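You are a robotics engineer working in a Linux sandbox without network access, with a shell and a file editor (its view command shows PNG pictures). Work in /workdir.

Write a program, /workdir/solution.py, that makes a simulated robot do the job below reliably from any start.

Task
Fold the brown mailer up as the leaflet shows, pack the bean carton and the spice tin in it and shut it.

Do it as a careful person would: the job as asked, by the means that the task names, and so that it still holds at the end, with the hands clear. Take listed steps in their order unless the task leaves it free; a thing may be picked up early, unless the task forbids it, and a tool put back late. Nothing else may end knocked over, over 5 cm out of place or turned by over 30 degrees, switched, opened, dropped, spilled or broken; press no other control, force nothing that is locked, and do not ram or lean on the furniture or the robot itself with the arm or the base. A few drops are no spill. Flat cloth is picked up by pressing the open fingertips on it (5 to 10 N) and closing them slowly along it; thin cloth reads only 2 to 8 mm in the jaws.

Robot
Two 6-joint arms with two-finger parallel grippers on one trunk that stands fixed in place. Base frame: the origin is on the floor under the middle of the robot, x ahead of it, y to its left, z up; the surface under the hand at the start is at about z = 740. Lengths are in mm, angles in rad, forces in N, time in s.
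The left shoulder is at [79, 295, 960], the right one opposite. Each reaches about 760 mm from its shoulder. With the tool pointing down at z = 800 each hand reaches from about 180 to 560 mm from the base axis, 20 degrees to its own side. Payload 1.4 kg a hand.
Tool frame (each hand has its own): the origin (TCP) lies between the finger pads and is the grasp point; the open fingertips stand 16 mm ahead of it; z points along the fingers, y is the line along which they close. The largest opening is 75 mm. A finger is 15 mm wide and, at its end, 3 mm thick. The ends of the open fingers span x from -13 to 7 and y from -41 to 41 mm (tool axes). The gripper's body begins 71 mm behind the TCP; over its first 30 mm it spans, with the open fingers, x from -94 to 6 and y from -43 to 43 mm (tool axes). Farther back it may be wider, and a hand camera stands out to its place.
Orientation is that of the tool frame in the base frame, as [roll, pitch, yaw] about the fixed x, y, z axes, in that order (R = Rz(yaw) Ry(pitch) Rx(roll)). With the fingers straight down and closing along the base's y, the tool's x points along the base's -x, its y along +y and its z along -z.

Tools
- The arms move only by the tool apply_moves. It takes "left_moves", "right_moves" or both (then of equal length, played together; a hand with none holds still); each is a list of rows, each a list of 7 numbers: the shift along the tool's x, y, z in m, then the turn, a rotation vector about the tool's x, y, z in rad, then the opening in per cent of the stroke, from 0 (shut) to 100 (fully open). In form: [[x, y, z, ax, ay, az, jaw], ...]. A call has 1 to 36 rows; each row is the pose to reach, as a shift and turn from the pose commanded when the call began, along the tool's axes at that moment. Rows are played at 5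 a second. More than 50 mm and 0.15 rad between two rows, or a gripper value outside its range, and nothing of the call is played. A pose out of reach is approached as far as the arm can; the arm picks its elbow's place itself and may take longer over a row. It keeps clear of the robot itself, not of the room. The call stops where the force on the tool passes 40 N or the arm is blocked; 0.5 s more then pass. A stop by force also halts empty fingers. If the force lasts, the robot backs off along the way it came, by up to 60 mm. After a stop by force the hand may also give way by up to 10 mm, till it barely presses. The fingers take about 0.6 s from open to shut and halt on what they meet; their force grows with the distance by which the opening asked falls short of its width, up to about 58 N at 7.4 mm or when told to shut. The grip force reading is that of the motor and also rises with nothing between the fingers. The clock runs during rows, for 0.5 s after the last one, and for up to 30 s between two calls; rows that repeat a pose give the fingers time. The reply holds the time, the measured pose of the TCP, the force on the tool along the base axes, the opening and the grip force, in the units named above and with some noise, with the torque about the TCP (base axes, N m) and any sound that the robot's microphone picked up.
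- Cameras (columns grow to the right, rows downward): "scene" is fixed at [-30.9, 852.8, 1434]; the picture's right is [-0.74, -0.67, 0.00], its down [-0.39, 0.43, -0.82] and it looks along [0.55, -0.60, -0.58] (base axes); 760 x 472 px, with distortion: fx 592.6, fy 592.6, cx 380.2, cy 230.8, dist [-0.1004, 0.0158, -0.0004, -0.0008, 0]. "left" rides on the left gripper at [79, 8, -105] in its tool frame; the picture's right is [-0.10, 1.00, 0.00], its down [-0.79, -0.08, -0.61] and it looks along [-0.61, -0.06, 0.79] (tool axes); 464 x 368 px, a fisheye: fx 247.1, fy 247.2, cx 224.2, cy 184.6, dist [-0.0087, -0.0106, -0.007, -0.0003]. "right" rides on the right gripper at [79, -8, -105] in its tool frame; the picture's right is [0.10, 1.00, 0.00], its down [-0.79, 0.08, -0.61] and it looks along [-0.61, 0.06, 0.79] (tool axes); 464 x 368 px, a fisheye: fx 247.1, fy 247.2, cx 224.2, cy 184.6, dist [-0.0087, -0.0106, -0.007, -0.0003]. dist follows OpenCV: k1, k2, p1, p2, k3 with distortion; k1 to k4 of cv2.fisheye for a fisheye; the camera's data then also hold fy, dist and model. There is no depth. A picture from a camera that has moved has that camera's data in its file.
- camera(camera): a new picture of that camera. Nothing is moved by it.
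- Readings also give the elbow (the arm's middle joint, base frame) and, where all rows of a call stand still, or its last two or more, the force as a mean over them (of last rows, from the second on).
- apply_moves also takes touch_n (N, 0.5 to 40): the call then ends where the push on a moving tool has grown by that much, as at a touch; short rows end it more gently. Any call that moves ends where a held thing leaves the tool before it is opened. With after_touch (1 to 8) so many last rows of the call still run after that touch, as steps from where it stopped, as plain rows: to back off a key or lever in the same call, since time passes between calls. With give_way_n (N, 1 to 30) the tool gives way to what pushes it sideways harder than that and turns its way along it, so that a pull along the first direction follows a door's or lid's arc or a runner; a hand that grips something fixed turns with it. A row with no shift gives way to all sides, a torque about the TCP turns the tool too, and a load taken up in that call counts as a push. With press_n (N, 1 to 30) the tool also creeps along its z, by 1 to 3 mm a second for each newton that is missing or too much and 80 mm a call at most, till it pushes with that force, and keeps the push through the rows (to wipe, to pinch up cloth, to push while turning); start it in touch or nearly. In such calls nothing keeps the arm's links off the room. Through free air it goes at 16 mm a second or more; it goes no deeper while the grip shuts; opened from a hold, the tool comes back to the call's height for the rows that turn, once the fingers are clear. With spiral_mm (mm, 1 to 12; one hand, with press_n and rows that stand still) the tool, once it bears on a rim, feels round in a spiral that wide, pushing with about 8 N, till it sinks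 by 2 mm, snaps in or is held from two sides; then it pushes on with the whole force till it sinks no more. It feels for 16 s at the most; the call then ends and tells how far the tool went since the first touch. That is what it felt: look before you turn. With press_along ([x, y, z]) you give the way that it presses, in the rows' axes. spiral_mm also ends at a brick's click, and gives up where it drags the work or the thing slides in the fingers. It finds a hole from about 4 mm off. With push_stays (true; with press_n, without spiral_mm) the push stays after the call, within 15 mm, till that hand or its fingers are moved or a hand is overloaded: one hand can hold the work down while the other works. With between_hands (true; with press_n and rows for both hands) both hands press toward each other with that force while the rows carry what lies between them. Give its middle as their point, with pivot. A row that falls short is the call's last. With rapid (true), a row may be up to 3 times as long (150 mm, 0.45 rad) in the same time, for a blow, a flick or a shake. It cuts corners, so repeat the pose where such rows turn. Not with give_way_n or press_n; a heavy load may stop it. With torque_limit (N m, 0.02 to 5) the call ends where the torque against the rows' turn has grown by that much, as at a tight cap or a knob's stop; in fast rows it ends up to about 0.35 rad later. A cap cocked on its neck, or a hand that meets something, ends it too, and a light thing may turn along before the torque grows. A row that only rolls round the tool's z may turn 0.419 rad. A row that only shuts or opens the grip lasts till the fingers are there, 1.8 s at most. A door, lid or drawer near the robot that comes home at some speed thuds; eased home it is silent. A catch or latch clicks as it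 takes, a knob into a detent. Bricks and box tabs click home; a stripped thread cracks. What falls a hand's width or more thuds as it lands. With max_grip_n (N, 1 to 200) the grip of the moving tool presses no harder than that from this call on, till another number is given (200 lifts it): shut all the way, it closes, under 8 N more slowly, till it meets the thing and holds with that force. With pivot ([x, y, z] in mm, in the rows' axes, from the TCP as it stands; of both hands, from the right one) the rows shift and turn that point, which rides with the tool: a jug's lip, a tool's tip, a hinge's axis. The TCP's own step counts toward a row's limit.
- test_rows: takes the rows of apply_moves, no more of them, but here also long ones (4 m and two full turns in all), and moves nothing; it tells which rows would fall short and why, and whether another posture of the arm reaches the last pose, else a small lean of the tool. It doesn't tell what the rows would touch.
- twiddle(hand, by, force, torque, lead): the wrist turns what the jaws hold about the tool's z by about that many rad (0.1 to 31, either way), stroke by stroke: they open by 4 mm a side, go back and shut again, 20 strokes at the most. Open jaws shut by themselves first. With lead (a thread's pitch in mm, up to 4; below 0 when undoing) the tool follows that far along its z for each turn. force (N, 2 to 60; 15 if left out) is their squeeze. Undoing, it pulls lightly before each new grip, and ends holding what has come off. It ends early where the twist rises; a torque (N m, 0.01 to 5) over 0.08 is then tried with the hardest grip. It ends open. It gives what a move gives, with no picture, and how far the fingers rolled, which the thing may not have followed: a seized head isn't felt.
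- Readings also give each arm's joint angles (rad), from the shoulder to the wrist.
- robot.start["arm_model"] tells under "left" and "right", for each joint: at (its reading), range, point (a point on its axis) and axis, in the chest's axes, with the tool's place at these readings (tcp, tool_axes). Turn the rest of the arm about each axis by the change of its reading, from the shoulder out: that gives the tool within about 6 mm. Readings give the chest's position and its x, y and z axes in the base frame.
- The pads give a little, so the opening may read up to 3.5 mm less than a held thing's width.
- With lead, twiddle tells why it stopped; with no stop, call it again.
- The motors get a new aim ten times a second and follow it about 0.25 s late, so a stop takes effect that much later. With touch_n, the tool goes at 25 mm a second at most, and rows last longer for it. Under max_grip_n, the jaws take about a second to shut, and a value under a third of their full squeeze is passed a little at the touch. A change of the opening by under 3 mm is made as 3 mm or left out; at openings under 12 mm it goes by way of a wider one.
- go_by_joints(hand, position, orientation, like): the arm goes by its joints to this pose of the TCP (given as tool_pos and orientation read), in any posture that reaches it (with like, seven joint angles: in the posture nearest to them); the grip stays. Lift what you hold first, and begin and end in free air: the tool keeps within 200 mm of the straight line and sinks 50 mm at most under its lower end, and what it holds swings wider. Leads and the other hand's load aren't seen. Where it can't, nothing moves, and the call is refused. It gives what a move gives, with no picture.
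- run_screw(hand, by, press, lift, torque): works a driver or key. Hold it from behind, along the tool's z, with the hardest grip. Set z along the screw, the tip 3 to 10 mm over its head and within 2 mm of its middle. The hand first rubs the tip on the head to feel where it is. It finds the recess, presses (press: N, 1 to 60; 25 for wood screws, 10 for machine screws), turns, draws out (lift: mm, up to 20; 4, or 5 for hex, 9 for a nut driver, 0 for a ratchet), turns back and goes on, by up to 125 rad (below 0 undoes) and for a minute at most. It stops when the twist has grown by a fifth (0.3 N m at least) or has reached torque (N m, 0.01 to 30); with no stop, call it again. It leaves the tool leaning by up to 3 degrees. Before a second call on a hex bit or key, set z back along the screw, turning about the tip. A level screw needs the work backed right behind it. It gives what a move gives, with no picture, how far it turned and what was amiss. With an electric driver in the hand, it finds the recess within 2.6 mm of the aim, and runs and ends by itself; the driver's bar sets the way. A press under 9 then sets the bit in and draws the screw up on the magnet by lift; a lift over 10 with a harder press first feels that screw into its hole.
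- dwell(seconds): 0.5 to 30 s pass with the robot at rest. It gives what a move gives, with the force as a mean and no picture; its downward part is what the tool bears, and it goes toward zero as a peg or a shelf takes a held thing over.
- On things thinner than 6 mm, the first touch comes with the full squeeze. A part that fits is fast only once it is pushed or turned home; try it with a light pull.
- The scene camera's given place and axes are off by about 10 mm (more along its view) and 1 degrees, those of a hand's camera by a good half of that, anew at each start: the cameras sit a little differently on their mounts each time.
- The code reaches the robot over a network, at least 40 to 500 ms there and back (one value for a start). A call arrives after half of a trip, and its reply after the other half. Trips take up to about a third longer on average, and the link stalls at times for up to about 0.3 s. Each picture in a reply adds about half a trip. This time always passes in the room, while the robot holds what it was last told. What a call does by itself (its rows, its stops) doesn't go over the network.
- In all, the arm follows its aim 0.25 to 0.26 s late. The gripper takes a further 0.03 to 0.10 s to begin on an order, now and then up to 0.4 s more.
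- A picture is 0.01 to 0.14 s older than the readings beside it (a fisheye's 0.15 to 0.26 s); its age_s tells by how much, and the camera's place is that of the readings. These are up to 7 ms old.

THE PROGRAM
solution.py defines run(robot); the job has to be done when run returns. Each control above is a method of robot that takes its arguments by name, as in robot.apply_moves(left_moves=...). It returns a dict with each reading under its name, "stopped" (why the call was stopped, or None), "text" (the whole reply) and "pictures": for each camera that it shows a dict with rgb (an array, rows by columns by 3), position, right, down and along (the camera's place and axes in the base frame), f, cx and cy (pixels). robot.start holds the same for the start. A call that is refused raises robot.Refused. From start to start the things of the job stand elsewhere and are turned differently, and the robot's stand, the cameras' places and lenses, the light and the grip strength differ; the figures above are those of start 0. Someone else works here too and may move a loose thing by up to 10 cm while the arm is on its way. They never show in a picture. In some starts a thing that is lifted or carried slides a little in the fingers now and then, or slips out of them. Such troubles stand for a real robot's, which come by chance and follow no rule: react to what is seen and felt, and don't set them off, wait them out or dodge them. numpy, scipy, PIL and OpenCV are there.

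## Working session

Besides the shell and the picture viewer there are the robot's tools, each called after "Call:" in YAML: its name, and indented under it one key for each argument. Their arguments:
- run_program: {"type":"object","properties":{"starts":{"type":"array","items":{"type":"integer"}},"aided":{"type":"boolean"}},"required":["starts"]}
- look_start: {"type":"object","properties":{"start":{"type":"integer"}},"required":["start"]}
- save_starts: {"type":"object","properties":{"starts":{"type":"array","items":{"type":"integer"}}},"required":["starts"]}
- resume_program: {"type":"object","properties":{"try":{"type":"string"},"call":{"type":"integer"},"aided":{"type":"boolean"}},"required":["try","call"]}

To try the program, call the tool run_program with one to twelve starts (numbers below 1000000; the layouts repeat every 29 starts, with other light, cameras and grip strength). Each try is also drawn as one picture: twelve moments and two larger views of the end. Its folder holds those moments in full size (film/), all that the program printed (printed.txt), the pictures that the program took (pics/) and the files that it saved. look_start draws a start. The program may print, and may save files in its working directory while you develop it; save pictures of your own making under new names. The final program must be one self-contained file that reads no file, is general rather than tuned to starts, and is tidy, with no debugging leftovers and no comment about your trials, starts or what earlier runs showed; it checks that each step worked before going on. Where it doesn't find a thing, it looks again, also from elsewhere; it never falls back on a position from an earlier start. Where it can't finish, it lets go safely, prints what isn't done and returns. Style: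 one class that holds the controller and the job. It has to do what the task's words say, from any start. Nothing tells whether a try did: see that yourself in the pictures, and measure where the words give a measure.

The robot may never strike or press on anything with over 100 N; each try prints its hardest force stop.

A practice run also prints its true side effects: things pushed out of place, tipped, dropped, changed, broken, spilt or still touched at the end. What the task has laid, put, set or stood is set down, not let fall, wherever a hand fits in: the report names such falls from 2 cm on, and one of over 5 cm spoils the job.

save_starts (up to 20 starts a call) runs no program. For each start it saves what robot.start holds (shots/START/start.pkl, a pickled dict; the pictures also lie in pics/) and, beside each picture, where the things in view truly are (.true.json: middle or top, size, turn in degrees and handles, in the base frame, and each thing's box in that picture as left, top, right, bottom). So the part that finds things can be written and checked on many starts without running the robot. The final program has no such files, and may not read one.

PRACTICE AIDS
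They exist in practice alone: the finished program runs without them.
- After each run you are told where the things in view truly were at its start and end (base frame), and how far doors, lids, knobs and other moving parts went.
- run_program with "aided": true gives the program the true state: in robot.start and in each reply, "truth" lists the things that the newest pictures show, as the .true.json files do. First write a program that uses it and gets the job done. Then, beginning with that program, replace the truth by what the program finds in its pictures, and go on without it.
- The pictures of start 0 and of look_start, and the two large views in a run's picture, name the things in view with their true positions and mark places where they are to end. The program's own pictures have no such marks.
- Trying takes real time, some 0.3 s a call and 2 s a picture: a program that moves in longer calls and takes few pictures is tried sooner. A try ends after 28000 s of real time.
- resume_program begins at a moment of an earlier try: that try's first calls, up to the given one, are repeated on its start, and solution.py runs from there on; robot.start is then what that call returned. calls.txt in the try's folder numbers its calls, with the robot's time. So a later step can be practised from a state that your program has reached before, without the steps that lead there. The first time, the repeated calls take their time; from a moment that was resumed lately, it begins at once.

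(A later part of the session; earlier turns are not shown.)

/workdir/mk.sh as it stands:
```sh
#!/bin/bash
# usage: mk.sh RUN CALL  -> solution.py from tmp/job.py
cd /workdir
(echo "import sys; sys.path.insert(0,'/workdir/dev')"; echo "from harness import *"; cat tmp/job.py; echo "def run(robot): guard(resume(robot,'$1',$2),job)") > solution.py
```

```bash
cd /workdir; cat src/40_look.py src/45_plan.py; cat dev/harness.py | head -120
```

```text
    # ---- Looking

    def view(self, hand):
        """A picture from the hand at rest."""
        self.call('dwell', seconds=.5)
        return self.develop(SimpleNamespace(hand=hand, rgb=self.picture(hand)['rgb'],
                                            q=self.read_joints(hand), gap=self.read_gap(hand)))

    def develop(self, view):
        """Give the view its camera's pose and its colours, as far as the hand is known."""
        arm = self.arms[view.hand]
        view.lens, view.camera = arm.lens, camera_at(arm, view.q)
        view.hidden = hand_mask(view.rgb.shape[:2], arm.lens, arm.mount, view.gap)
        view.tones = tones(view.rgb) - arm.grey[:, None, None]
        return view

    def calibrate(self, views):
        """Learn from views of the flat blank where it lies and where the hands truly are."""
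        def arms_with(change):
            return {hand: corrected(self.arms[hand], own)
                    for hand, own in zip(HANDS, np.split(change[3:], 2))}

        def arrange(change):
            arms, blank = arms_with(change), nudged(box, *change[:3]) @ pose(origin=1.5 * UP)
            return ([(arm.lens, [inv(arm.mount)]) for arm in arms.values()]
                    + [(arms[view.hand].lens, [inv(camera_at(arms[view.hand], view.q)) @ blank])
                       for view in views])

        sights = []
        for hand, arm in self.arms.items():
            own = [view for view in views if view.hand == hand]
            sights.append(finger_sight(own))
            change, _ = fit_edges(sights[-1:], lambda change: [(arm.lens, [inv(twist(change) @ arm.mount)])],
                                  MOUNT_SPREAD, (28, 14, 7, 3))
            arm.mount = twist(change) @ arm.mount
            arm.grey = arm.grey + table_tone([self.develop(view) for view in own])
        views = [self.develop(view) for view in views]
        box, _ = best_poses(plan_scores(plan_evidence(views, 'brown'), BLANK))[0]
        sights += [(likeness(view, 'brown'), MAILER) for view in views]
        change, agreed = fit_edges(sights, arrange, np.r_[30, 30, 6, ARM_SPREAD, ARM_SPREAD],
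                                   (36, 24, 16, 10, 6, 3, 3))
        self.box, self.arms = nudged(box, *change[:3]), arms_with(change)
        return agreed

    def look_around(self, hand, spots):
        """Views from spots that are given for the left hand."""
        side, views = 1 if hand == 'left' else -1, []
        for x, y, z, azimuth, tilt in spots:
            self.jump(hand, Way(aim(side * azimuth, tilt), vec(x, side * y, z), np.zeros(3), None))
            views.append(self.view(hand))
        self.stand_by(hand)
        return views

    def stand_by(self, hand):
        self.jump(hand, Way(aim(0, 0), vec(310, 330 if hand == 'left' else -330, 940), np.zeros(3), None))

    def survey(self):
        """Find the blank, the table's free top and the items."""
        self.stand_by('right')
        for _ in range(3):
            arms = deepcopy(self.arms)
            views = [view for hand in HANDS for view in self.look_around(hand, SURVEY)]
            if self.calibrate(views) > .6:
                break
            for hand in HANDS:
                self.arms[hand] = arms[hand]
                self.arms[hand].told = self.read_pose(hand)
        else:
            raise Snag('the blank is not to be seen')
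        for hand in HANDS:
            self.settle(hand)
        self.map_table([self.develop(view) for view in views])
        self.choose_places()

    def map_table(self, views):
        """Find the items, and chart how far the table's edges and the furniture are."""
        table, self.edge = bare_table(views, covered([self.box], BLANK))
        ahead = PLAN[..., 0] - self.edge
        self.area = grown(table, 130) & (ahead > -20)
        for item in ITEMS:
            self.places[item] = self.locate(item, views, self.area)
            if self.places[item] is not None:
                table = table | grown(covered([self.places[item]], [footprint(item)]), 45)
        holes = cv2.connectedComponents(np.uint8(table == 0))[1]
        table = table | (np.bincount(holes.ravel())[holes] < 1200)
        self.table = depth_in(table & (ahead > 0))
        self.room = depth_in(table | (ahead < 70)) - depth_in((table == 0) & (ahead >= 70))

    def locate(self, item, views, area):
        """Where the item lies on this area of the table, as the views show it, or None."""
        def seen_as(view, change):
            return inv(view.camera) @ nudged(place, *change)

        for marks in guises(item):
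            scores = [plan_scores(np.where(area, plan_evidence(views, mark.colour, mark.height), -1),
                                  mark.outlines) for mark in marks]
            for place, score in best_poses(np.average(scores, 0, [mark.area for mark in marks])):
                change, agreed = fit_marks(marks, views, seen_as, vec(10, 10, 10), (12, 8, 4, 3))
                if min(score, agreed) > .33 and score + agreed > .85:
                    return nudged(place, *change)

    def vantage(self, hand, target, offset):
        """A way from which the camera, about the offset from the target, has it in clear view."""
        arm = self.arms[hand]
        for drop, share in product((0, 30, 60), np.linspace(0, 1, 9)):
            spot = target + offset - drop * UP
            spot = spot + share * (vec(310, arm.points[0, 1], spot[2]) - spot)
            ray = target - spot
            axes = aim(np.degrees(np.arctan2(ray[1], ray[0])),
                       np.degrees(np.arctan2(norm(ray[:2]), -ray[2])) - 16)
            way = Way(axes, spot + axes @ (TIP - arm.mount[:3, 3]), np.zeros(3), STROKE)
            if self.reaches(hand, way, .12):
                return way
        raise Snag('there is no place to look from')

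    def view_mailer(self):
        """Views of the whole mailer from both sides."""
        points = apply(self.box, placed(MAILER, list(panel_frames(self.folds).values())))
        middle, views = (points.min(0) + points.max(0)) / 2, []
        for hand, side in zip(HANDS, SIDES):
            self.stand_by(HANDS[side > 0])
            for x, y, z in ((-170, 90, 360), (-100, 260, 375)):
                offset = vec(max(x, 250 - middle[0]), side * y, TABLE + z - middle[2])
                self.jump(hand, self.vantage(hand, middle, offset))
                self.play({hand: [shifted(self.arms[hand].way, self.arms[hand].shift)]}, hold=1)
                views.append(self.view(hand))
        return views

    def inspect(self, hinges):
        """See where the mailer is, how these hinges stand and what lies in it."""
        for _ in range(2):
            expected, views = self.box, self.view_mailer()
            box, folds, agreed = fit_mailer(views, self.box, self.folds, hinges)
            if agreed < .35:
                box, folds, agreed = fit_mailer(views, self.box, self.folds, HINGES)
            if agreed < .25:
                raise Snag('the mailer is not to be made out')
            self.box, self.folds = box, folds
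            if self.off(expected) < 60:
                break
        for side in filter(self.rolled, SIDES):
            self.folds.update(dict.fromkeys([*side_wall(side), *ears(side), *WALLS.values()], 89.7))
        for item in ITEMS:
            if self.places[item] is None and self.rolled(1) and any(
                    shown_inside(marks[-1], view, self.box) > .2 for marks in guises(item) for view in views):
                self.packed.add(item)

    def height(self, name):
        """How high the far edge of a panel stands above the table."""
        outline = solid(PANELS[name][3])
        far = outline[norm(np.cross(outline - PANELS[name][1], PANELS[name][2]), axis=1).argmax()]
        return apply(panel_frames(self.folds)[name], far)[2] - 1.5

    # ---- Making room

    def crowding(self, frames, points, margin=20):
        """How much the points come too near to the furniture as they ride through the frames."""
        return np.mean([max(0, margin - least(self.room, apply(frame, points))) for frame in frames])

    def route(self, start, goal, points):
        """Poses from the start to the goal, bowed aside as far as the furniture asks."""
        frames = between(start, goal)
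        shares = np.sin(np.linspace(0, np.pi, len(frames)))
        routes = [[nudged(frame, *bow * share, 0) for frame, share in zip(frames, shares)] for bow in BOWS]
        costs = [self.crowding(route, points) + norm(bow) / 50 for route, bow in zip(routes, BOWS)]
        return routes[np.argmin(costs)]

    def choose_places(self):
        """Choose the station for the long walls, with the lid to one side, and the bench for the rest."""
        def station(side, shift):
            return flat_pose(STATION, shift - 40 * side, -90 - 90 * side)

        def cost(choice):
            side, shift = choice
            goal = station(*choice)
            return (self.crowding([goal], MAILER.points) + abs(shift) / 7
                    + abs(wrap(yaw_of(goal) - yaw_of(self.box))) / 3 - 8 * side)

        choice = min(product((1, -1), range(-90, 91, 15)), key=cost)
        self.side, self.station = choice[0], station(*choice)
        reach = sampled(SIDE_ROOM + mirrored(SIDE_ROOM))
        self.bench = nudged(BENCH, *min(
            product((0, -5), range(-90, 91, 30), (-3, 0, 3)), key=lambda change:
            self.crowding([nudged(BENCH, *change)], reach, 10) + norm(change * vec(.3, .1, .5))))

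    def clear_way(self):
        """Move the items to where neither the mailer nor the hands will sweep."""
        walls = placed(MAILER, list(panel_frames({**self.folds, 'front': 80, 'back': 80}).values()))
        swept = (covered(self.route(self.box, self.station, MAILER.points), [hull(MAILER.points)])
                 | covered(self.route(self.station, self.bench, walls), [hull(walls)])
                 | covered([self.station], [WALL_ROOM * vec(self.side, 1)])
                 | covered([self.bench], [SIDE_ROOM + mirrored(SIDE_ROOM)]))
        free = np.minimum(depth_in(swept == 0) - depth_in(swept), self.table + 10)
        for item in ITEMS:
            self.find(item)
            if least(free, apply(self.places[item], sampled(footprint(item)))) < 22:
                self.park(item, free)

    def park(self, item, free):
        """Move the item to a near spot that lies deep in the free field and suits the hand."""
        grip = self.pick(item, (12, 22, 0, 35, -12, -24))
        place, rim = self.places[item], sampled(footprint(item), 15)
        changes = np.array(list(product(*[range(-300, 301, 20)] * 2, range(-90, 91, 30))))
        costs = [norm(change * vec(.06, .06, .03)) - min(40, least(free, apply(nudged(place, *change), rim)))
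                 for change in changes]
        spots = (nudged(place, *changes[index]) for index in np.argsort(costs))
        spot = next((spot for spot in spots if self.handles(item, spot, grip)
                     and self.handles(item, spot, aim(0, item.tilt), aim(180, item.tilt))), place)
        self.set_down(item, spot, grip)

    def plan_slide(self, frames):
        """Both hands' ways from two spots on the blank, through as many of the frames as can be."""
        def strain(tracks):
            reaches = [norm((track - self.arms[hand].points[0])[:, :2], axis=1)
                       for hand, track in zip(HANDS, tracks)]
            return np.abs(np.array(reaches) - 380).max() - norm(tracks[0][0] - tracks[1][0]) / 3

        for count in sorted({max(2, round(share * len(frames))) for share in (1, .7, .5, .3)})[::-1]:
            tracks = [np.array([apply(frame, spot) for frame in frames[:count]]) for spot in SPOTS]
            tracks = [track for track in tracks
                      if track[:, 0].min() > self.edge + 15 and least(self.room, track) > 60]
            for pair in sorted(permutations(tracks, 2), key=strain):
                if norm(pair[0][0] - pair[1][0]) > 170 and (pair[0] - pair[1])[:, 1].min() > 70:
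                    ways = {hand: self.leaning(hand, track) for hand, track in zip(HANDS, pair)}
                    if all(ways.values()) and min(map(self.apart, *ways.values())) > 20:
                        return frames[count - 1], ways
        raise Snag('the fingers find no hold on the blank')

    def leaning(self, hand, track):
        """Ways along the track, with the fingers as steep as the reach allows, or None."""
        reach = norm((track - self.arms[hand].points[0])[:, :2], axis=1)
        for azimuth in (35, 15, 55, 75):
            ways = [Way(aim(azimuth if hand == 'right' else -azimuth, tilt), tip, np.zeros(3), 0)
                    for tip, tilt in zip(track, np.interp(reach, [440, 570], [9, 30]))]
            if all(self.reaches(hand, way) for way in
                   (shifted(ways[0], 60 * UP), shifted(ways[-1], 60 * UP), ways[-1], *ways[::3])):
                return ways

    def apart(self, *ways):
        """How near the arms come to each other with the hands at these ways."""
        (left, sizes), (right, radii) = (balls(self.arms[hand], inverse(self.arms[hand], way), 0)
                                         for hand, way in zip(HANDS, ways))
        return (cdist(left, right) - sizes[:, None] - radii).min()
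import sys,os,glob,pickle,inspect,copy
sys.path.insert(0,'/workdir/dev')
SRC=''.join(open(f).read()+('' if f.endswith(('30_motion.py',)) or int(os.path.basename(f)[:2])>=30 else '\n\n') for f in sorted(glob.glob('/workdir/src/[0-9]*.py')))
open('sol.py','w').write(SRC)
exec(compile(SRC,'sol.py','exec')); del run
np.set_printoptions(precision=1,suppress=True,linewidth=160)
import lib,cal,box as BX
np.set_printoptions(precision=0,suppress=True,linewidth=160)
NAMES={'front wall':'front','back wall':'back','lid':'lid','tuck flap':'tuck'}
for s_,S_ in (('right',1),('left',-1)):
    for a_,c_ in (('front ear',)*2,('back ear',)*2,('lid wing','wing'),('outer wall','outer'),('wall top','ridge'),('inner wall','inner')): NAMES[s_+' '+a_]=(c_,S_)
SHORT={k:(k if isinstance(k,str) else {'front ear':'fear','back ear':'bear','ridge':'top'}.get(k[0],k[0])+'RL'[k[1]<0]) for k in HINGES}
def tfolds(truth): return {NAMES[n]:t['now'] for n,t in truth.items() if n in NAMES}
def tbox(truth): t=truth['brown mailer']; return flat_pose(*t['centre'][:2],t['yaw'])
class Dev(Packer):
    aided=True; verbose=False; clear=True
    def __init__(s,robot):
        Packer.__init__(s,robot); s.n=0; s.truth={}; s.boot(); s.note(robot.start)
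    def boot(s): s.states={}; s.shots=[]; s.trace=open('trace.txt','w'); s.warned=set()
    def note(s,r):
        for t in r.get('truth',[]) or []: s.truth[t['name'].replace('brown mailer ','')]=t
    def snap(s):
        d={k:v for k,v in s.__dict__.items() if k not in('robot','states','shots','trace','warned','table','room','area','rec')}; d['reply']={k:v for k,v in s.reply.items() if k!='pictures'}
        s.states[s.n]=pickle.dumps(d)
    def save(s): s.snap(); s.states['maps']=(s.table,s.room); pickle.dump(s.states,open('states.pkl','wb')); pickle.dump(s.shots,open('shots.pkl','wb')); s.trace.flush()
    def out(s,*a,show=False):
        print(*a,file=s.trace)
        if show or s.verbose: print(*a)
    def call(s,control,**kw):
        s.n+=1; r=Packer.call(s,control,**kw); s.note(r)
        extra=[l[:130] for l in r['text'].split('\n') if l and not l.startswith(('t:','left_','right_','chest','left joints','right joints','stops so far','hardest press','left picture','right picture','picture'))]
        if extra and control!='camera': s.out('  [%d]'%s.n,extra)
        return r
    def where(s):
        for f in inspect.stack(0)[2:]:
            if f.function not in('play','work','help','jump','land','bear_down','let_up'): return '%s:%d'%(f.function,f.lineno)
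    def status(s,tag='',hands=None,show=False):
        o='[%d] %s'%(s.n,tag)
        for h in ([s.worker] if hands is None else hands): o+=' %s(%.0f %.0f %.1f) F(%.0f %.0f %.0f)'%(h[0],*s.tip(h),*(s.box[:3,:3].T@s.read_force(h)*s.mirror))+(' g%.1f/%.0f'%(s.read_gap(h),s.reply[h+'_grip_force']) if s.read_gap(h)>1 else '')
        if 'brown mailer' in s.truth:
            m=s.truth['brown mailer']; b=' | %d %d %d %d%s '%(*m['centre'],m['yaw'],' tilt %s'%m['tilt'] if m['tilt'] else ''); o+=b if show or b!=getattr(s,'lastb',0) else ' | '; s.lastb=b
            f=tfolds(s.truth); old=getattr(s,'shown',{}); o+=' '.join('%s=%.0f'%(SHORT[k],a) for k,a in f.items() if abs(a-old.get(k,0))>(1.5 if not show else -1) and (not show or abs(a)>1))
            s.shown={k:a if abs(a-old.get(k,0))>1.5 else old.get(k,0) for k,a in f.items()}
        s.out(o,show=show)
    def check(s):
        if not(s.clear and 'brown mailer' in s.truth): return
        ang={SHORT[k]:a for k,a in tfolds(s.truth).items()}; M=tbox(s.truth)
        for h in HANDS:
            for m in BX.check(h,inv(M)@s.tool_pose(h),s.read_gap(h)/.75,ang,M,lim=5,q0=s.read_joints(h)).split(' | '):
                if m and not m.startswith(('tip','fing')) and (h,m) not in s.warned: s.warned.add((h,m)); s.out('     !',h,m)
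        g=BX.gap(s.tool_pose('left'),s.tool_pose('right'))
        if -500<g<8: s.out('     ! GAP',g)
    def command(s,arm,way):
        r=Packer.command(s,arm,way); s.rec.append((HANDS[arm is s.arms['right']],arm.q.copy(),way.gap,arm.shift)); return r
    def pathcheck(s,f0,qs,M):
        import coll
        f1=tfolds(s.truth) if s.aided else s.folds; worst={}
        ang={SHORT[k]:a for k,a in f0.items()}; moving={SHORT[k] for k in f0 if abs(f0[k]-f1.get(k,0))>6}
        for n,(p,*_) in BX.PAN.items():
            if p in moving: moving.add(n)
        for i,(h,q,gap,sh) in enumerate(s.rec):
            qs[h]=q; G=inv(M)@pose(origin=sh)@forward(s.arms[h],q)
            g=coll.gapq(qs['left'],qs['right'])
            if g<12 and g<worst.get('GAP',(99,))[0]: worst['GAP']=(g,apply(G,TIP))
            for m in BX.check(h,G,gap/.75,ang,M,lim=4,q0=q).split(' | '):
                if not m or m.startswith(('tip','fing','UNR')) or m.split()[0].split('-')[-1] in moving: continue
                k,v=m.rsplit(' ',1); k=h[0]+' '+k
                if float(v)<worst.get(k,(999,))[0]: worst[k]=(float(v),apply(G,TIP))
        worst={k:v for k,v in worst.items() if (k,round(v[0])) not in getattr(s,'said',())}; s.said=getattr(s,'said',set())|{(k,round(v[0])) for k,v in worst.items()}
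        if worst: s.out('     !',' '.join('%s %.0f@%s'%(k,v,str(p.round()).replace('. ',' ').replace('  ',' ')) for k,(v,p) in worst.items()))
    def play(s,ways,**kw):
        s.snap(); s.rec=[]; f0=dict(tfolds(s.truth) if s.aided else s.folds); qs={h:s.arms[h].q for h in HANDS}
        M=tbox(s.truth) if s.aided else s.box
        try: Packer.play(s,ways,**kw)
        finally:
            if inspect.stack(0)[1].function!='land':
                s.status(s.where(),list(ways))
                if s.clear: s.pathcheck(f0,qs,M)
            s.rec=[]
    def jump(s,*a): s.snap(); s.rec=[]; Packer.jump(s,*a)
    def land(s,h,w): Packer.land(s,h,w); s.out('   land',h,'%.1f'%s.arms[h].shift[2],s.read_force(h))
    def picture(s,c):
        s.snap(); s.n+=1; r=s.robot.camera(camera=c); s.note(r); p=r['pictures'][c]
        s.shots.append(dict(n=s.n,cam=c,pic=p,truth=copy.deepcopy(s.truth),state=s.states[s.n-1])); return p
    pic=picture
    def tpark(s,name,h,to):
        t=s.truth[name]; c=vec(*t['centre'][:2],743); rad=np.degrees(np.arctan2(c[1]-(300 if h=='left' else -300),c[0]-60))
        R=aim((t['yaw']-rad+90)%180-90+rad,15); W=lambda p,z,g=None: Way(R,vec(p[0],p[1],z),np.zeros(3),g)
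        s.jump(h,W(c,800)); s.play({h:[W(c,790,75),W(c,745)]},hold=2); s.play({h:[W(c,745,0)]},hold=3,max_grip_n=12)
        s.play({h:[W(c,790),W(to,790),W(to,750)]},hold=1); s.play({h:[W(to,744)]},step=4,hold=1); s.play({h:[W(to,744,75)]},hold=2,max_grip_n=200); s.play({h:[W(to,830)]})
    def away(s,h): s.jump(h,Way(aim(20 if h=='right' else -20,0),vec(320,300 if h=='left' else -300,880),np.zeros(3),None))
    def peek(s):
        s.box=s.toff@tbox(s.truth); s.folds.update(tfolds(s.truth))
    def calibrate(s,views):
        r=Packer.calibrate(s,views)
        if s.aided: s.toff=s.box@inv(tbox(s.truth))
        return r
    chop=()
    def view_mailer(s):
        V=Packer.view_mailer(s); s.shots[-1]['track']=(len(V),s.hinges); return V
    def inspect(s,hinges):
        s.hinges=hinges; Packer.inspect(s,hinges)
        if 'brown mailer' in s.truth:
            b=s.toff@tbox(s.truth); t=tfolds(s.truth)
            s.status('track',[]); s.out('   seen off (%.0f %.0f %.1f)'%(*(s.box-b)[:2,3],wrap(yaw_of(s.box)-yaw_of(b))),*['%s %.0f/%.0f'%(SHORT[k],s.folds[k],t[k]) for k in t if k in hinges or abs(s.folds[k]-t[k])>6],*[i.name[-3:] for i in s.packed])
    def work(s,*ways,**kw):
        if sys._getframe(1).f_code.co_name in s.chop and len(ways)>3:
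            for i in range(0,len(ways),2): Packer.work(s,*ways[i:i+2],**kw); s.pic('scene')
        else: Packer.work(s,*ways,**kw)
    def attempt(s,act,*a):
        def wrapped(*a):
            try: act(*a)
            except Snag as e:
                import traceback; s.out('SNAG',str(e)[:90],*['%s:%d'%(x.name,x.lineno) for x in traceback.extract_tb(e.__traceback__)[1:] if x.name not in('play','work','help','send','jump')]); raise
        return Packer.attempt(s,wrapped,*a)
    def do(s,until=99,most=99,tries=3):
        """run steps till the first one not done has this index"""
        s.marks=[]
        for _ in range(most):
            todo=[(i,x) for i,x in enumerate(s.steps()) if not x.done]
```

```bash
cd /workdir; ./mk.sh 139_start104 997; cat solution.py; cat tr.sh; sed -n 120,200p dev/harness.py
```

```text
import sys; sys.path.insert(0,'/workdir/dev')
from harness import *
def job(s):
    resync(s)
    s.inspect(['lid','tuck',('wing',1),('wing',-1)])
    s.do(most=2)
def run(robot): guard(resume(robot,'139_start104',997),job)
#!/bin/bash
# tr.sh RUN FROM TO : trace between call numbers
awk -v a=$2 -v b=$3 '{ if (match($0,/\[[0-9]+\]/)) n=substr($0,RSTART+1,RLENGTH-2)+0; if (n>=a && n<=b) print }' /workdir/runs/$1*/trace.txt | grep -v -e 'inspect:' -e 'stand_by:' | cut -c1-${4:-160}
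            todo=[(i,x) for i,x in enumerate(s.steps()) if not x.done]
            if not todo or todo[0][0]>=until: break
            i,st=todo[0]
            if s.tries[st.name]>=TRIES: raise Snag('again and again: '+st.name)
            s.snap(); s.out('== %d %s [%d]'%(i,st.name,s.n)); s.stage=i; s.marks.append('%d:%d'%(i,s.n))
            if not s.advance(st): raise Snag('no inspection')
def resume(robot,run,n):
    st=pickle.load(open(glob.glob('/workdir/runs/%s*/states.pkl'%run)[0],'rb')); s=Dev.__new__(Dev); s.__dict__.update(__import__('compat').loads(st[n],sys.modules[__name__])); s.robot=robot; s.boot(); s.table,s.room=st['maps']; s.area=s.room>-130; s.rec=[]; s.tabs=Counter(s.__dict__.get('tabs',{})); s.__dict__.setdefault('packed',set()); s.__dict__.setdefault('tries',Counter()); return s
def guard(s,f):
    try: f(s)
    except Snag as e: s.out('SNAG',e,show=True); import traceback; print([(x.name,x.lineno) for x in traceback.extract_tb(e.__traceback__)][3:])
    except Exception as e:
        import traceback; print('CRASH',repr(e)[:200],[(x.name,x.lineno) for x in traceback.extract_tb(e.__traceback__)][2:])
    finally: s.status('end',[],show=True); print(*getattr(s,'marks',[])); s.save()

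class Dry(Dev):
    """No robot: moves are only checked."""
    aided=False; robot=SimpleNamespace(Refused=KeyboardInterrupt)
    def attempt(s,act,*a): act(*a); return True
    def call(s,c,**k): s.n+=1; return dict(stopped=None,text='')
    def snap(s): pass
    def status(s,tag='',*a,**k): s.tag=tag
    def out(s,*a,**k): print(s.tag,*a)
    def tool_pose(s,h): a=s.arms[h]; return pose(origin=a.shift)@forward(a,a.q)
    def read_force(s,h): return np.zeros(3)
    def settle(s,h): pass
    def land(s,h,w): s.play({h:[w]})
    def bear_down(s,h,w,p): s.play({h:[w]}); return p
def dry(run,n,box=None,**folds):
    st=pickle.load(open(glob.glob('/workdir/runs/%s*/states.pkl'%run)[0],'rb')); s=Dry.__new__(Dry); s.__dict__.update(__import__('compat').loads(st[n],sys.modules[__name__])); s.tag=''
    s.folds.update(tfolds(s.truth)); s.box=tbox(s.truth) if box is None else flat_pose(*box)
    for k in HINGES:
        if SHORT[k] in folds: s.folds[k]=folds[SHORT[k]]
    return s
def clearance(s,h,way,skip=('base',),parts_skip=('tip',),**ang):
    """min distance hand-panels, (value,what); None if out of reach"""
    import coll
    q=inverse(s.arms[h],way)
    if q is None: return (-99,'unreach'),None
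    a={SHORT[k]:v for k,v in s.folds.items()}; a.update(ang); G=inv(s.box)@forward(s.arms[h],q); C=coll.centres(h,q)
    parts={k:(apply(G,P),r) for k,(P,r) in BX.handpts((way.gap or 0)/.75).items() if k not in parts_skip}; parts['wrist']=(apply(inv(s.box),C[6:13]),coll.SP[6:13,4]-3)
    o=[((BX.pdist(apply(inv(F),P),BX.PAN[n][3])-r).min(),k+'-'+n) for n,F in BX.panels(a).items() if n not in skip for k,(P,r) in parts.items()]
    o+=[((C[7:,0]-coll.SP[7:,4]).min()-165,'trunk'),(np.degrees(np.abs(s.arms[h].limits.T-q).min())-5,'limit')]
    o+=[((parts[k][0][:,2]-parts[k][1]).min(),k+'-table') for k in ('body','cam','wrist')]
    v=min(o); return (round(v[0]),v[1]),q
def resync(s):
    """take over a try whose commanded poses are not known"""
    s.reply=s.robot.start; s.note(s.robot.start); s.call('dwell',seconds=.5)
    for h in HANDS:
        p=s.read_pose(h); p[2,3]+=15
        s.call('go_by_joints',hand=h,position=list(p[:3,3]),orientation=list(Rotation.from_matrix(p[:3,:3]).as_euler('xyz')),like=list(s.reply[h+'_joint angles']))
        s.arms[h].told=p
    for h in HANDS: s.settle(h)
```

Call:
resume_program:
  try: "138_start104"
  call: 883
  aided: true

```text
start 104: the program ran to its end; ended at 1675 s after 63 calls; force stops 0; side effects: none; picture: runs/145_start104/film.png
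truly, at the start (base frame, mm): brown mailer middle [471.0, -203.0, 741.0], turned -112.0 degrees; bean carton middle [567.0, 212.0, 751.0], turned -148.0 degrees; brown mailer inside top [475.0, -204.0, 743.0], turned -112.0 degrees; spice tin middle [514.0, -451.0, 749.0], turned 66.0 degrees; brown mailer right inner wall middle [392.0, -399.0, 741.0], turned to 0.0 degrees (shut 90.0, open 0.0); brown mailer right wall top middle [406.0, -365.0, 741.0], turned to 0.0 degrees (shut 90.0, open 0.0); brown mailer right outer wall middle [420.0, -330.0, 741.0], turned to 0.0 degrees (shut 90.0, open 0.0); brown mailer right front ear middle [336.0, -285.0, 741.0], turned to -0.0 degrees (shut 90.0, open 0.0); brown mailer right back ear middle [511.0, -356.0, 741.0], turned to 0.0 degrees (shut 90.0, open 0.0); brown mailer right lid wing middle [603.0, -383.0, 741.0], turned to 0.0 degrees (shut 90.0, open 0.0)
truly, at the end (base frame, mm): brown mailer right wall top middle [444.0, -101.0, 810.0], turned to 88.7 degrees (shut 90.0, open 0.0); brown mailer right lid wing middle [444.0, -94.0, 782.0], turned to 89.1 degrees (shut 90.0, open 0.0); brown mailer right outer wall middle [444.0, -105.0, 776.0], turned to 89.6 degrees (shut 90.0, open 0.0); brown mailer right inner wall middle [444.0, -98.0, 776.0], turned to 90.7 degrees (shut 90.0, open 0.0); brown mailer lid middle [437.0, -1.0, 807.0], turned to 91.1 degrees (shut 90.0, open 0.0); brown mailer left wall top middle [430.0, 99.0, 810.0], turned to 87.2 degrees (shut 90.0, open 0.0); brown mailer front wall middle [375.0, -6.0, 775.0], turned to 89.2 degrees (shut 90.0, open 0.0); brown mailer left outer wall middle [430.0, 102.0, 776.0], turned to 89.6 degrees (shut 90.0, open 0.0); brown mailer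 left inner wall middle [430.0, 95.0, 776.0], turned to 92.2 degrees (shut 90.0, open 0.0); brown mailer left lid wing middle [431.0, 91.0, 782.0], turned to 89.1 degrees (shut 90.0, open 0.0)
truly, parts that move: brown mailer right inner wall turns from 90 (shut) to 0 (open) degrees: 0 at the start, 0 to 90.7 on the way, 90.7 at the end; brown mailer right wall top turns from 90 (shut) to 0 (open) degrees: 0 at the start, 0 to 88.7 on the way, 88.7 at the end; brown mailer right outer wall turns from 90 (shut) to 0 (open) degrees: 0 at the start, 0 to 89.6 on the way, 89.6 at the end; brown mailer right front ear turns from 90 (shut) to 0 (open) degrees: -0 at the start, -0 to -0 on the way, -0 at the end; brown mailer right back ear turns from 90 (shut) to 0 (open) degrees: 0 at the start, 0 to 0 on the way, 0 at the end; brown mailer right lid wing turns from 90 (shut) to 0 (open) degrees: 0 at the start, 0 to 89.1 on the way, 89.1 at the end; brown mailer tuck flap turns from 90 (shut) to 0 (open) degrees: 67.5 at the start, 67.5 to 114.2 on the way, 88.5 at the end; brown mailer lid turns from 90 (shut) to 0 (open) degrees: 3.3 at the start, 3.3 to 91.1 on the way, 91.1 at the end
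[1060] end | 437 -1 741 -86 innerR=91 topR=89 outerR=90 fearR=90 bearR=90 wingR=89 front=89 back=91 fearL=90 outerL=90 lid=91 bearL=90 innerL=92 topL=87 wingL=89 tuck=88
18:1018
```

```bash
cd /workdir; ./tr.sh 145 1015 1100 170 | grep -v -e J4.lim -e ...land -e view_mailer; echo ======; ./tr.sh 144 1015 1100 170 | grep -v -e J4.lim -e ...land -e view_mailer | head -50
```

```text
[1018] track | 
   seen off (-1 0 0.6) wingR 87/86 lid 5/3 wingL 87/86 tuck 65/68 tin ton
== 18 shut the lid [1018]
[1020] lead_tuck:1760 r(0 48 228.7) F(2 -4 -1) g58.0/0 | 
[1021] lead_tuck:1761 r(0 46 204.8) F(-1 5 1) g58.0/0 | lid=6
[1022] lead_tuck:1763 r(1 23 185.5) F(0 3 2) g55.0/0 | lid=18 tuck=75
[1023] lead_tuck:1763 r(-1 6 163.3) F(-0 4 2) g45.2/1 | 433 -2 741 -86 lid=21 tuck=100
[1024] lead_tuck:1763 r(-1 -4 146.3) F(-0 1 5) g33.8/0 | lid=33 tuck=112
[1025] lead_tuck:1764 r(-2 -10 136.4) F(-0 1 4) g34.1/2 | 435 -2 741 -86 wingR=88 lid=40
[1026] back_box:1750 l(41 85 92.9) F(-1 1 1) | 
[1027] back_box:1751 l(1 66 49.7) F(-2 6 -0) | tuck=114
[1028] lead_tuck:1769 r(-2 -18 123.2) F(-0 1 4) g37.0/2 | 435 -1 741 -86 lid=48 tuck=112
[1029] lead_tuck:1769 r(-2 -22 114.7) F(-0 -0 4) g37.1/2 | 436 -1 741 -86 lid=53
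[1030] lead_tuck:1769 r(-2 -26 103.8) F(1 -4 6) g40.6/2 | 437 -1 741 -86 back=91 lid=60 tuck=106
[1031] lead_tuck:1769 r(-1 -25 96.0) F(1 -2 5) g41.3/2 | 438 -1 741 -86 lid=64 tuck=108
[1032] lead_tuck:1769 r(-1 -28 86.4) F(1 -3 5) g44.6/2 | 439 -1 741 -86 lid=70 tuck=103
[1033] press_lid:1773 r(-0 -46 88.6) F(-3 3 0) g69.8/1 | 437 -1 741 -86 lid=68
[1034] press_lid:1773 r(0 -49 79.5) F(1 1 5) g69.8/1 | lid=74
[1035] press_lid:1773 r(1 -51 70.3) F(1 0 4) g69.8/1 | lid=79 tuck=99
[1036] press_lid:1773 r(0 -52 63.3) F(0 1 3) g69.8/1 | lid=84 wingL=89 tuck=95
[1037] press_lid:1773 r(0 -53 56.4) F(0 1 4) g70.0/1 | lid=89 tuck=90
[1038] press_lid:1773 r(1 -53 53.2) F(1 0 4) g70.0/1 | lid=91 tuck=89
[1039] press_lid:1773 r(1 -54 52.9) F(1 1 4) g70.0/1 | 
[1040] press_lid:1774 r(1 -52 66.9) F(-0 0 -2) g69.7/0 | 
[1041] press_lid:1775 r(0 -43 99.5) F(-1 0 -1) g69.7/0 | 
[1042] shut:1942 l(-1 67 99.2) F(0 1 -1) | 
[1060] track | 
   seen off (-1 -1 0.2) wingR 87/89 lid 102/91 wingL 87/89 tuck 108/88 tin ton
[1060] end | 437 -1 741 -86 innerR=91 topR=89 outerR=90 fearR=90 bearR=90 wingR=89 front=89 back=91 fearL=90 outerL=90 lid=91 bearL=90 innerL=92 topL=87 wingL=89 tuck=88
======
[1018] track | 
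   seen off (-2 -1 0.0) wingR 91/88 lid 53/52 wingL 100/89 tuck 66/68 tin ton
== 18 shut the lid [1018]
[1020] back_box:1750 l(41 84 94.9) F(2 -6 0) | 
[1021] back_box:1751 l(2 63 49.2) F(-2 6 -1) | 445 -9 741 -82 
[1022] lead_tuck:1760 r(3 -37 158.1) F(0 -1 2) g66.0/0 | 
[1023] lead_tuck:1761 r(4 -38 133.2) F(-0 0 1) g66.0/0 | 
[1024] lead_tuck:1763 r(3 -28 137.0) F(1 -4 1) g59.8/0 | 446 -9 741 -82 lid=49 tuck=74
[1025] lead_tuck:1763 r(3 -21 137.7) F(2 -4 0) g48.2/0 | 447 -9 741 -82 lid=44 tuck=88
[1026] lead_tuck:1763 r(1 -14 140.1) F(1 -7 1) g33.8/2 | 450 -9 742 -82 tuck=95
[1027] lead_tuck:1764 r(3 -21 130.2) F(-1 -0 2) g33.8/1 | lid=52 tuck=92
[1028] lead_tuck:1769 r(2 -27 117.8) F(-0 0 1) g37.1/1 | 450 -9 741 -82 lid=59 tuck=91
[1029] lead_tuck:1769 r(3 -30 108.6) F(-1 1 2) g37.1/1 | lid=64
[1030] lead_tuck:1769 r(3 -32 98.5) F(-0 -1 3) g40.3/1 | lid=69
[1031] lead_tuck:1769 r(3 -32 89.2) F(1 -3 3) g43.4/1 | 451 -9 741 -82 lid=73 tuck=88
[1032] lead_tuck:1769 r(3 -34 81.4) F(2 -2 4) g43.6/2 | 452 -9 741 -82 lid=77 tuck=85
[1033] press_lid:1773 r(2 -49 86.1) F(-1 2 -0) g69.6/1 | 451 -9 741 -82 lid=70 tuck=67
[1034] press_lid:1773 r(2 -54 76.3) F(1 -1 4) g69.5/0 | 450 -9 741 -82 lid=77
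[1035] press_lid:1773 r(3 -55 68.7) F(1 -1 3) g69.5/0 | lid=82
[1036] press_lid:1773 r(2 -56 62.6) F(1 -1 5) g69.5/1 | lid=85 tuck=62
[1037] press_lid:1773 r(1 -56 58.8) F(3 -5 13) g69.4/0 | 451 -8 741 -82 front=91 tuck=52
[1038] press_lid:1773 r(3 -55 57.4) F(5 -8 19) g69.4/0 | lid=87 tuck=44
[1039] press_lid:1773 r(2 -54 57.1) F(4 -5 18) g69.5/0 | 452 -8 741 -82 tuck=43
[1040] press_lid:1774 r(1 -49 68.8) F(0 -0 -1) g69.5/0 | lid=82 tuck=53
[1041] press_lid:1775 r(0 -44 101.2) F(-1 0 -1) g69.5/0 | lid=63 tuck=67
[1042] shut:1942 l(-1 69 99.0) F(-0 1 -1) | 
[1060] track | 
   seen off (-2 -1 0.6) wingR 91/88 lid 56/54 wingL 101/89 tuck 66/68 tin ton
== 18 shut the lid [1060]
[1062] back_box:1750 l(39 85 94.8) F(2 -6 -0) | 
[1063] back_box:1751 l(2 63 49.4) F(-2 6 -0) | 451 -12 741 -79 
[1064] lead_tuck:1760 r(3 -39 153.1) F(-0 0 1) g67.0/0 | 
[1065] lead_tuck:1761 r(4 -41 127.2) F(-0 0 1) g67.0/0 | 
[1066] lead_tuck:1763 r(2 -30 132.7) F(1 -3 0) g60.2/0 | 453 -11 741 -79 lid=51 tuck=74
[1067] lead_tuck:1763 r(2 -21 137.0) F(1 -2 1) g48.5/1 | 454 -11 741 -79 lid=46 tuck=87
[1068] lead_tuck:1763 r(2 -12 140.5) F(2 -5 1) g34.4/1 | 456 -10 742 -80 lid=43 tuck=99
[1069] lead_tuck:1764 r(1 -21 129.9) F(-0 1 2) g34.6/2 | 456 -10 741 -79 lid=50 tuck=97
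[1070] lead_tuck:1769 r(2 -27 118.1) F(-1 1 1) g37.7/1 | lid=57 tuck=93
[1071] lead_tuck:1769 r(2 -30 108.1) F(-1 -0 1) g37.9/1 | lid=63
[1072] lead_tuck:1769 r(2 -31 99.0) F(-0 0 1) g41.0/1 | 457 -10 741 -79 lid=68
[1073] lead_tuck:1769 r(2 -33 91.0) F(-0 -0 0) g41.0/1 | lid=72 tuck=90
[1074] lead_tuck:1769 r(3 -34 81.5) F(-0 -1 2) g45.2/1 | 458 -10 741 -79 lid=77 tuck=86
[1075] press_lid:1773 r(1 -51 84.9) F(1 2 -1) g70.0/0 | lid=71 tuck=67
[1076] press_lid:1773 r(1 -53 77.0) F(1 -0 2) g70.0/1 | lid=76
[1077] press_lid:1773 r(1 -54 68.7) F(0 0 3) g69.8/1 | lid=82
[1078] press_lid:1773 r(2 -55 62.0) F(2 -3 5) g69.8/0 | lid=85 tuck=62
[1079] press_lid:1773 r(1 -56 59.0) F(3 -6 13) g69.7/0 | tuck=52
[1080] press_lid:1773 r(1 -55 57.7) F(4 -8 17) g69.7/0 | lid=87 tuck=46
[1081] press_lid:1773 r(2 -55 56.7) F(3 -8 18) g69.8/0 | 459 -9 741 -79 tuck=44
[1082] press_lid:1774 r(1 -51 66.5) F(0 -1 -1) g69.8/0 | 458 -9 741 -79 lid=83 tuck=53
```

```bash
cd /workdir; cat src/10_model.py
```

```text
def orthonormal(matrix):
    left, _, right = np.linalg.svd(matrix)
    return left @ right


def camera_pose(picture):
    axes = np.c_[picture['right'], picture['down'], picture['along']]
    return pose(orthonormal(axes), picture['position'])


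def mirrored(outline):
    return [(-x, y) for x, y in outline[::-1]]


def make_panels():
    """Each panel's parent, a point and the axis of its hinge, and its outline in the blank."""
    middle = {
        'floor': (None, 0, [(103.3, -61.6), (103.3, 61.6)]),
        'front': ('floor', -61.6, [(10, -129), (100, -129), (100, -61.6)]),
        'back': ('floor', 61.7, [(100, 61.7), (100, 129.6)]),
        'lid': ('back', 129.6, [(92, 129.6), (92, 249.3)]),
        'tuck': ('lid', 249.3, [(86, 249.3), (86, 292), (81, 304), (69, 310.5)])}
    sides = {
        'front ear': ('front', 100, [(100, -128), (131, -125), (155.5, -112), (155.5, -67),
                                     (100, -66)]),
        'back ear': ('back', 100, [(100, 66), (155.5, 67), (155.5, 112), (131, 125), (100, 128)]),
        'wing': ('lid', 92, [(92, 133), (110, 140.2), (122.3, 149.5), (133.3, 161.5), (143, 174.8),
                             (149, 185), (149, 222), (92, 243)]),
        'outer': ('floor', 103.3, [(103.3, -62), (171.3, -62), (171.3, 62), (103.3, 62)]),
        'ridge': ('outer', 171.3, [(171.3, -58.5), (178, -58.5), (178, 58.5), (171.3, 58.5)]),
        'inner': ('ridge', 178, [(178, -58.5), (242, -55.7), (242, -45), (245, -42), (245, -23),
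                                 (242, -20), (242, 20), (245, 23), (245, 42), (242, 45),
                                 (242, 55.7), (178, 58.5)])}
    panels = {name: (parent, vec(0, y, 0), vec(np.sign(y), 0, 0), np.array(half + mirrored(half)))
              for name, (parent, y, half) in middle.items()}
    for name, (parent, x, outline) in sides.items():
        for side in (1, -1):
            panels[name, side] = ((parent, side) if parent in sides else parent,
                                  vec(side * x, 0, 0), vec(0, -side, 0),
                                  np.array(outline if side > 0 else mirrored(outline)))
    return panels


PANELS = make_panels()
HINGES = list(PANELS)[1:]
WALLS = {-1: 'front', 1: 'back'}
SPOTS = [vec(x, y, 3) for x, y in ((0, -75), (0, 0), (0, 70), (0, 135), (0, 190), (0, 245),
                                   (-120, 0), (120, 0), (-180, 0), (180, 0))]   # to slide the blank by
BENCH = flat_pose(435, 0, -90)
BERTH = flat_pose(423, 0, -90)
STATION = 410           # at this x, a side of the blank can rise past the robot's mounting plate
BOWS = [vec(x, side * y) for x, y in ((0, 0), (0, 50), (-25, 100), (-40, 150)) for side in (-1, 1)]
UNDER_LID = ((57, 335, 60), (57, 330, 7), (57, 275, 7), (70, 262, 60), (74, 240, 105), (74, 214, 133),
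             (74, 191, 98), (72, 155, 45), (67, 139, 23), (63, 124, 9))    # lean, y and z
WALL_ROOM = [(-47, -190), (60, -190), (140, 330), (140, 400), (20, 460), (-47, 460)]
SIDE_ROOM = [(226, -125), (385, -58), (385, 45), (305, 95)]    # what the hands sweep, low down


def panel_frames(folds):
    """Each panel's middle plane in the mailer's frame."""
    frames = {'floor': pose(origin=1.5 * UP)}
    for name in HINGES:
        parent, point, axis, _ = PANELS[name]
        frames[name] = frames[parent] @ hinged(point, axis, folds[name])
    return frames


def side_wall(side):
    return [(name, side) for name in ('outer', 'ridge', 'inner')]


def ears(side):
    return [(f'{wall} ear', side) for wall in WALLS.values()]


def between(start, goal):
    """Poses on the table that lead from the start to the goal in small steps."""
    turn = wrap(yaw_of(goal) - yaw_of(start))
    count = 1 + int(max(norm(goal[:3, 3] - start[:3, 3]), 3.5 * abs(turn)) / 14)
    return [pose(rz(turn * share) @ start[:3, :3], (start + share * (goal - start))[:3, 3])
            for share in np.linspace(0, 1, count + 1)]


def across(lean, tilt=10):
    """Fingers that close along the mailer's y, leaning to its front by lean and to its left."""
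    return rx(-lean) @ aim(180, tilt)


def along(lean, tilt):
    """Fingers that close along the mailer's x, leaning to its left by lean and to its back."""
    return ry(lean) @ aim(90, tilt)


def in_plane(slant):
    """Fingers that straddle the lid or the tuck from above, slanting in from its right side."""
    return rz(-slant) @ rx(90)


OVER = 138              # from this angle on, the finger that bends a wall also holds the floor down
SUNK = 33               # from this angle of the lid on, its wings dip into the box
PIN = along(0, 40)      # the bulk of a hand that pins the floor thus faces the lid

Item = namedtuple('Item', 'name colour size corner hand tilt berth lean squeeze')
PRINTS = {'bean carton': (
    ('black', [vec(*middle) + 5.6 * np.transpose(cos_sin(np.arange(0, 360, 30)))
               for middle in ((-2, 13), (10.5, 17.3), (23, 13))]),
    ('blue', [np.array([(-55, -27.3), (-33.5, -27.3), (-33.5, 27.3), (-55, 27.3)])]))}
ITEMS = (Item('spice tin', 'red', (76, 50, 18), 5, 'right', 35, (58, 6, 90), -9, 16),
         Item('bean carton', 'cream', (110, 55, 23), .5, 'left', 22, (-27, 17, 0), 17, 11))

Step = namedtuple('Step', 'name done act hinges')
TRIES = 5

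Flap = namedtuple('Flap', 'name spot inset slants push lean')
WING = Flap(('wing', 1), (134, 181), 0, (55, 72), 4, 9)
TUCK = Flap('tuck', (30, 294), 10, (45, 45), 6.5, 6)
CLAMP = WING._replace(spot=(114, 194), slants=(72, 72))
```

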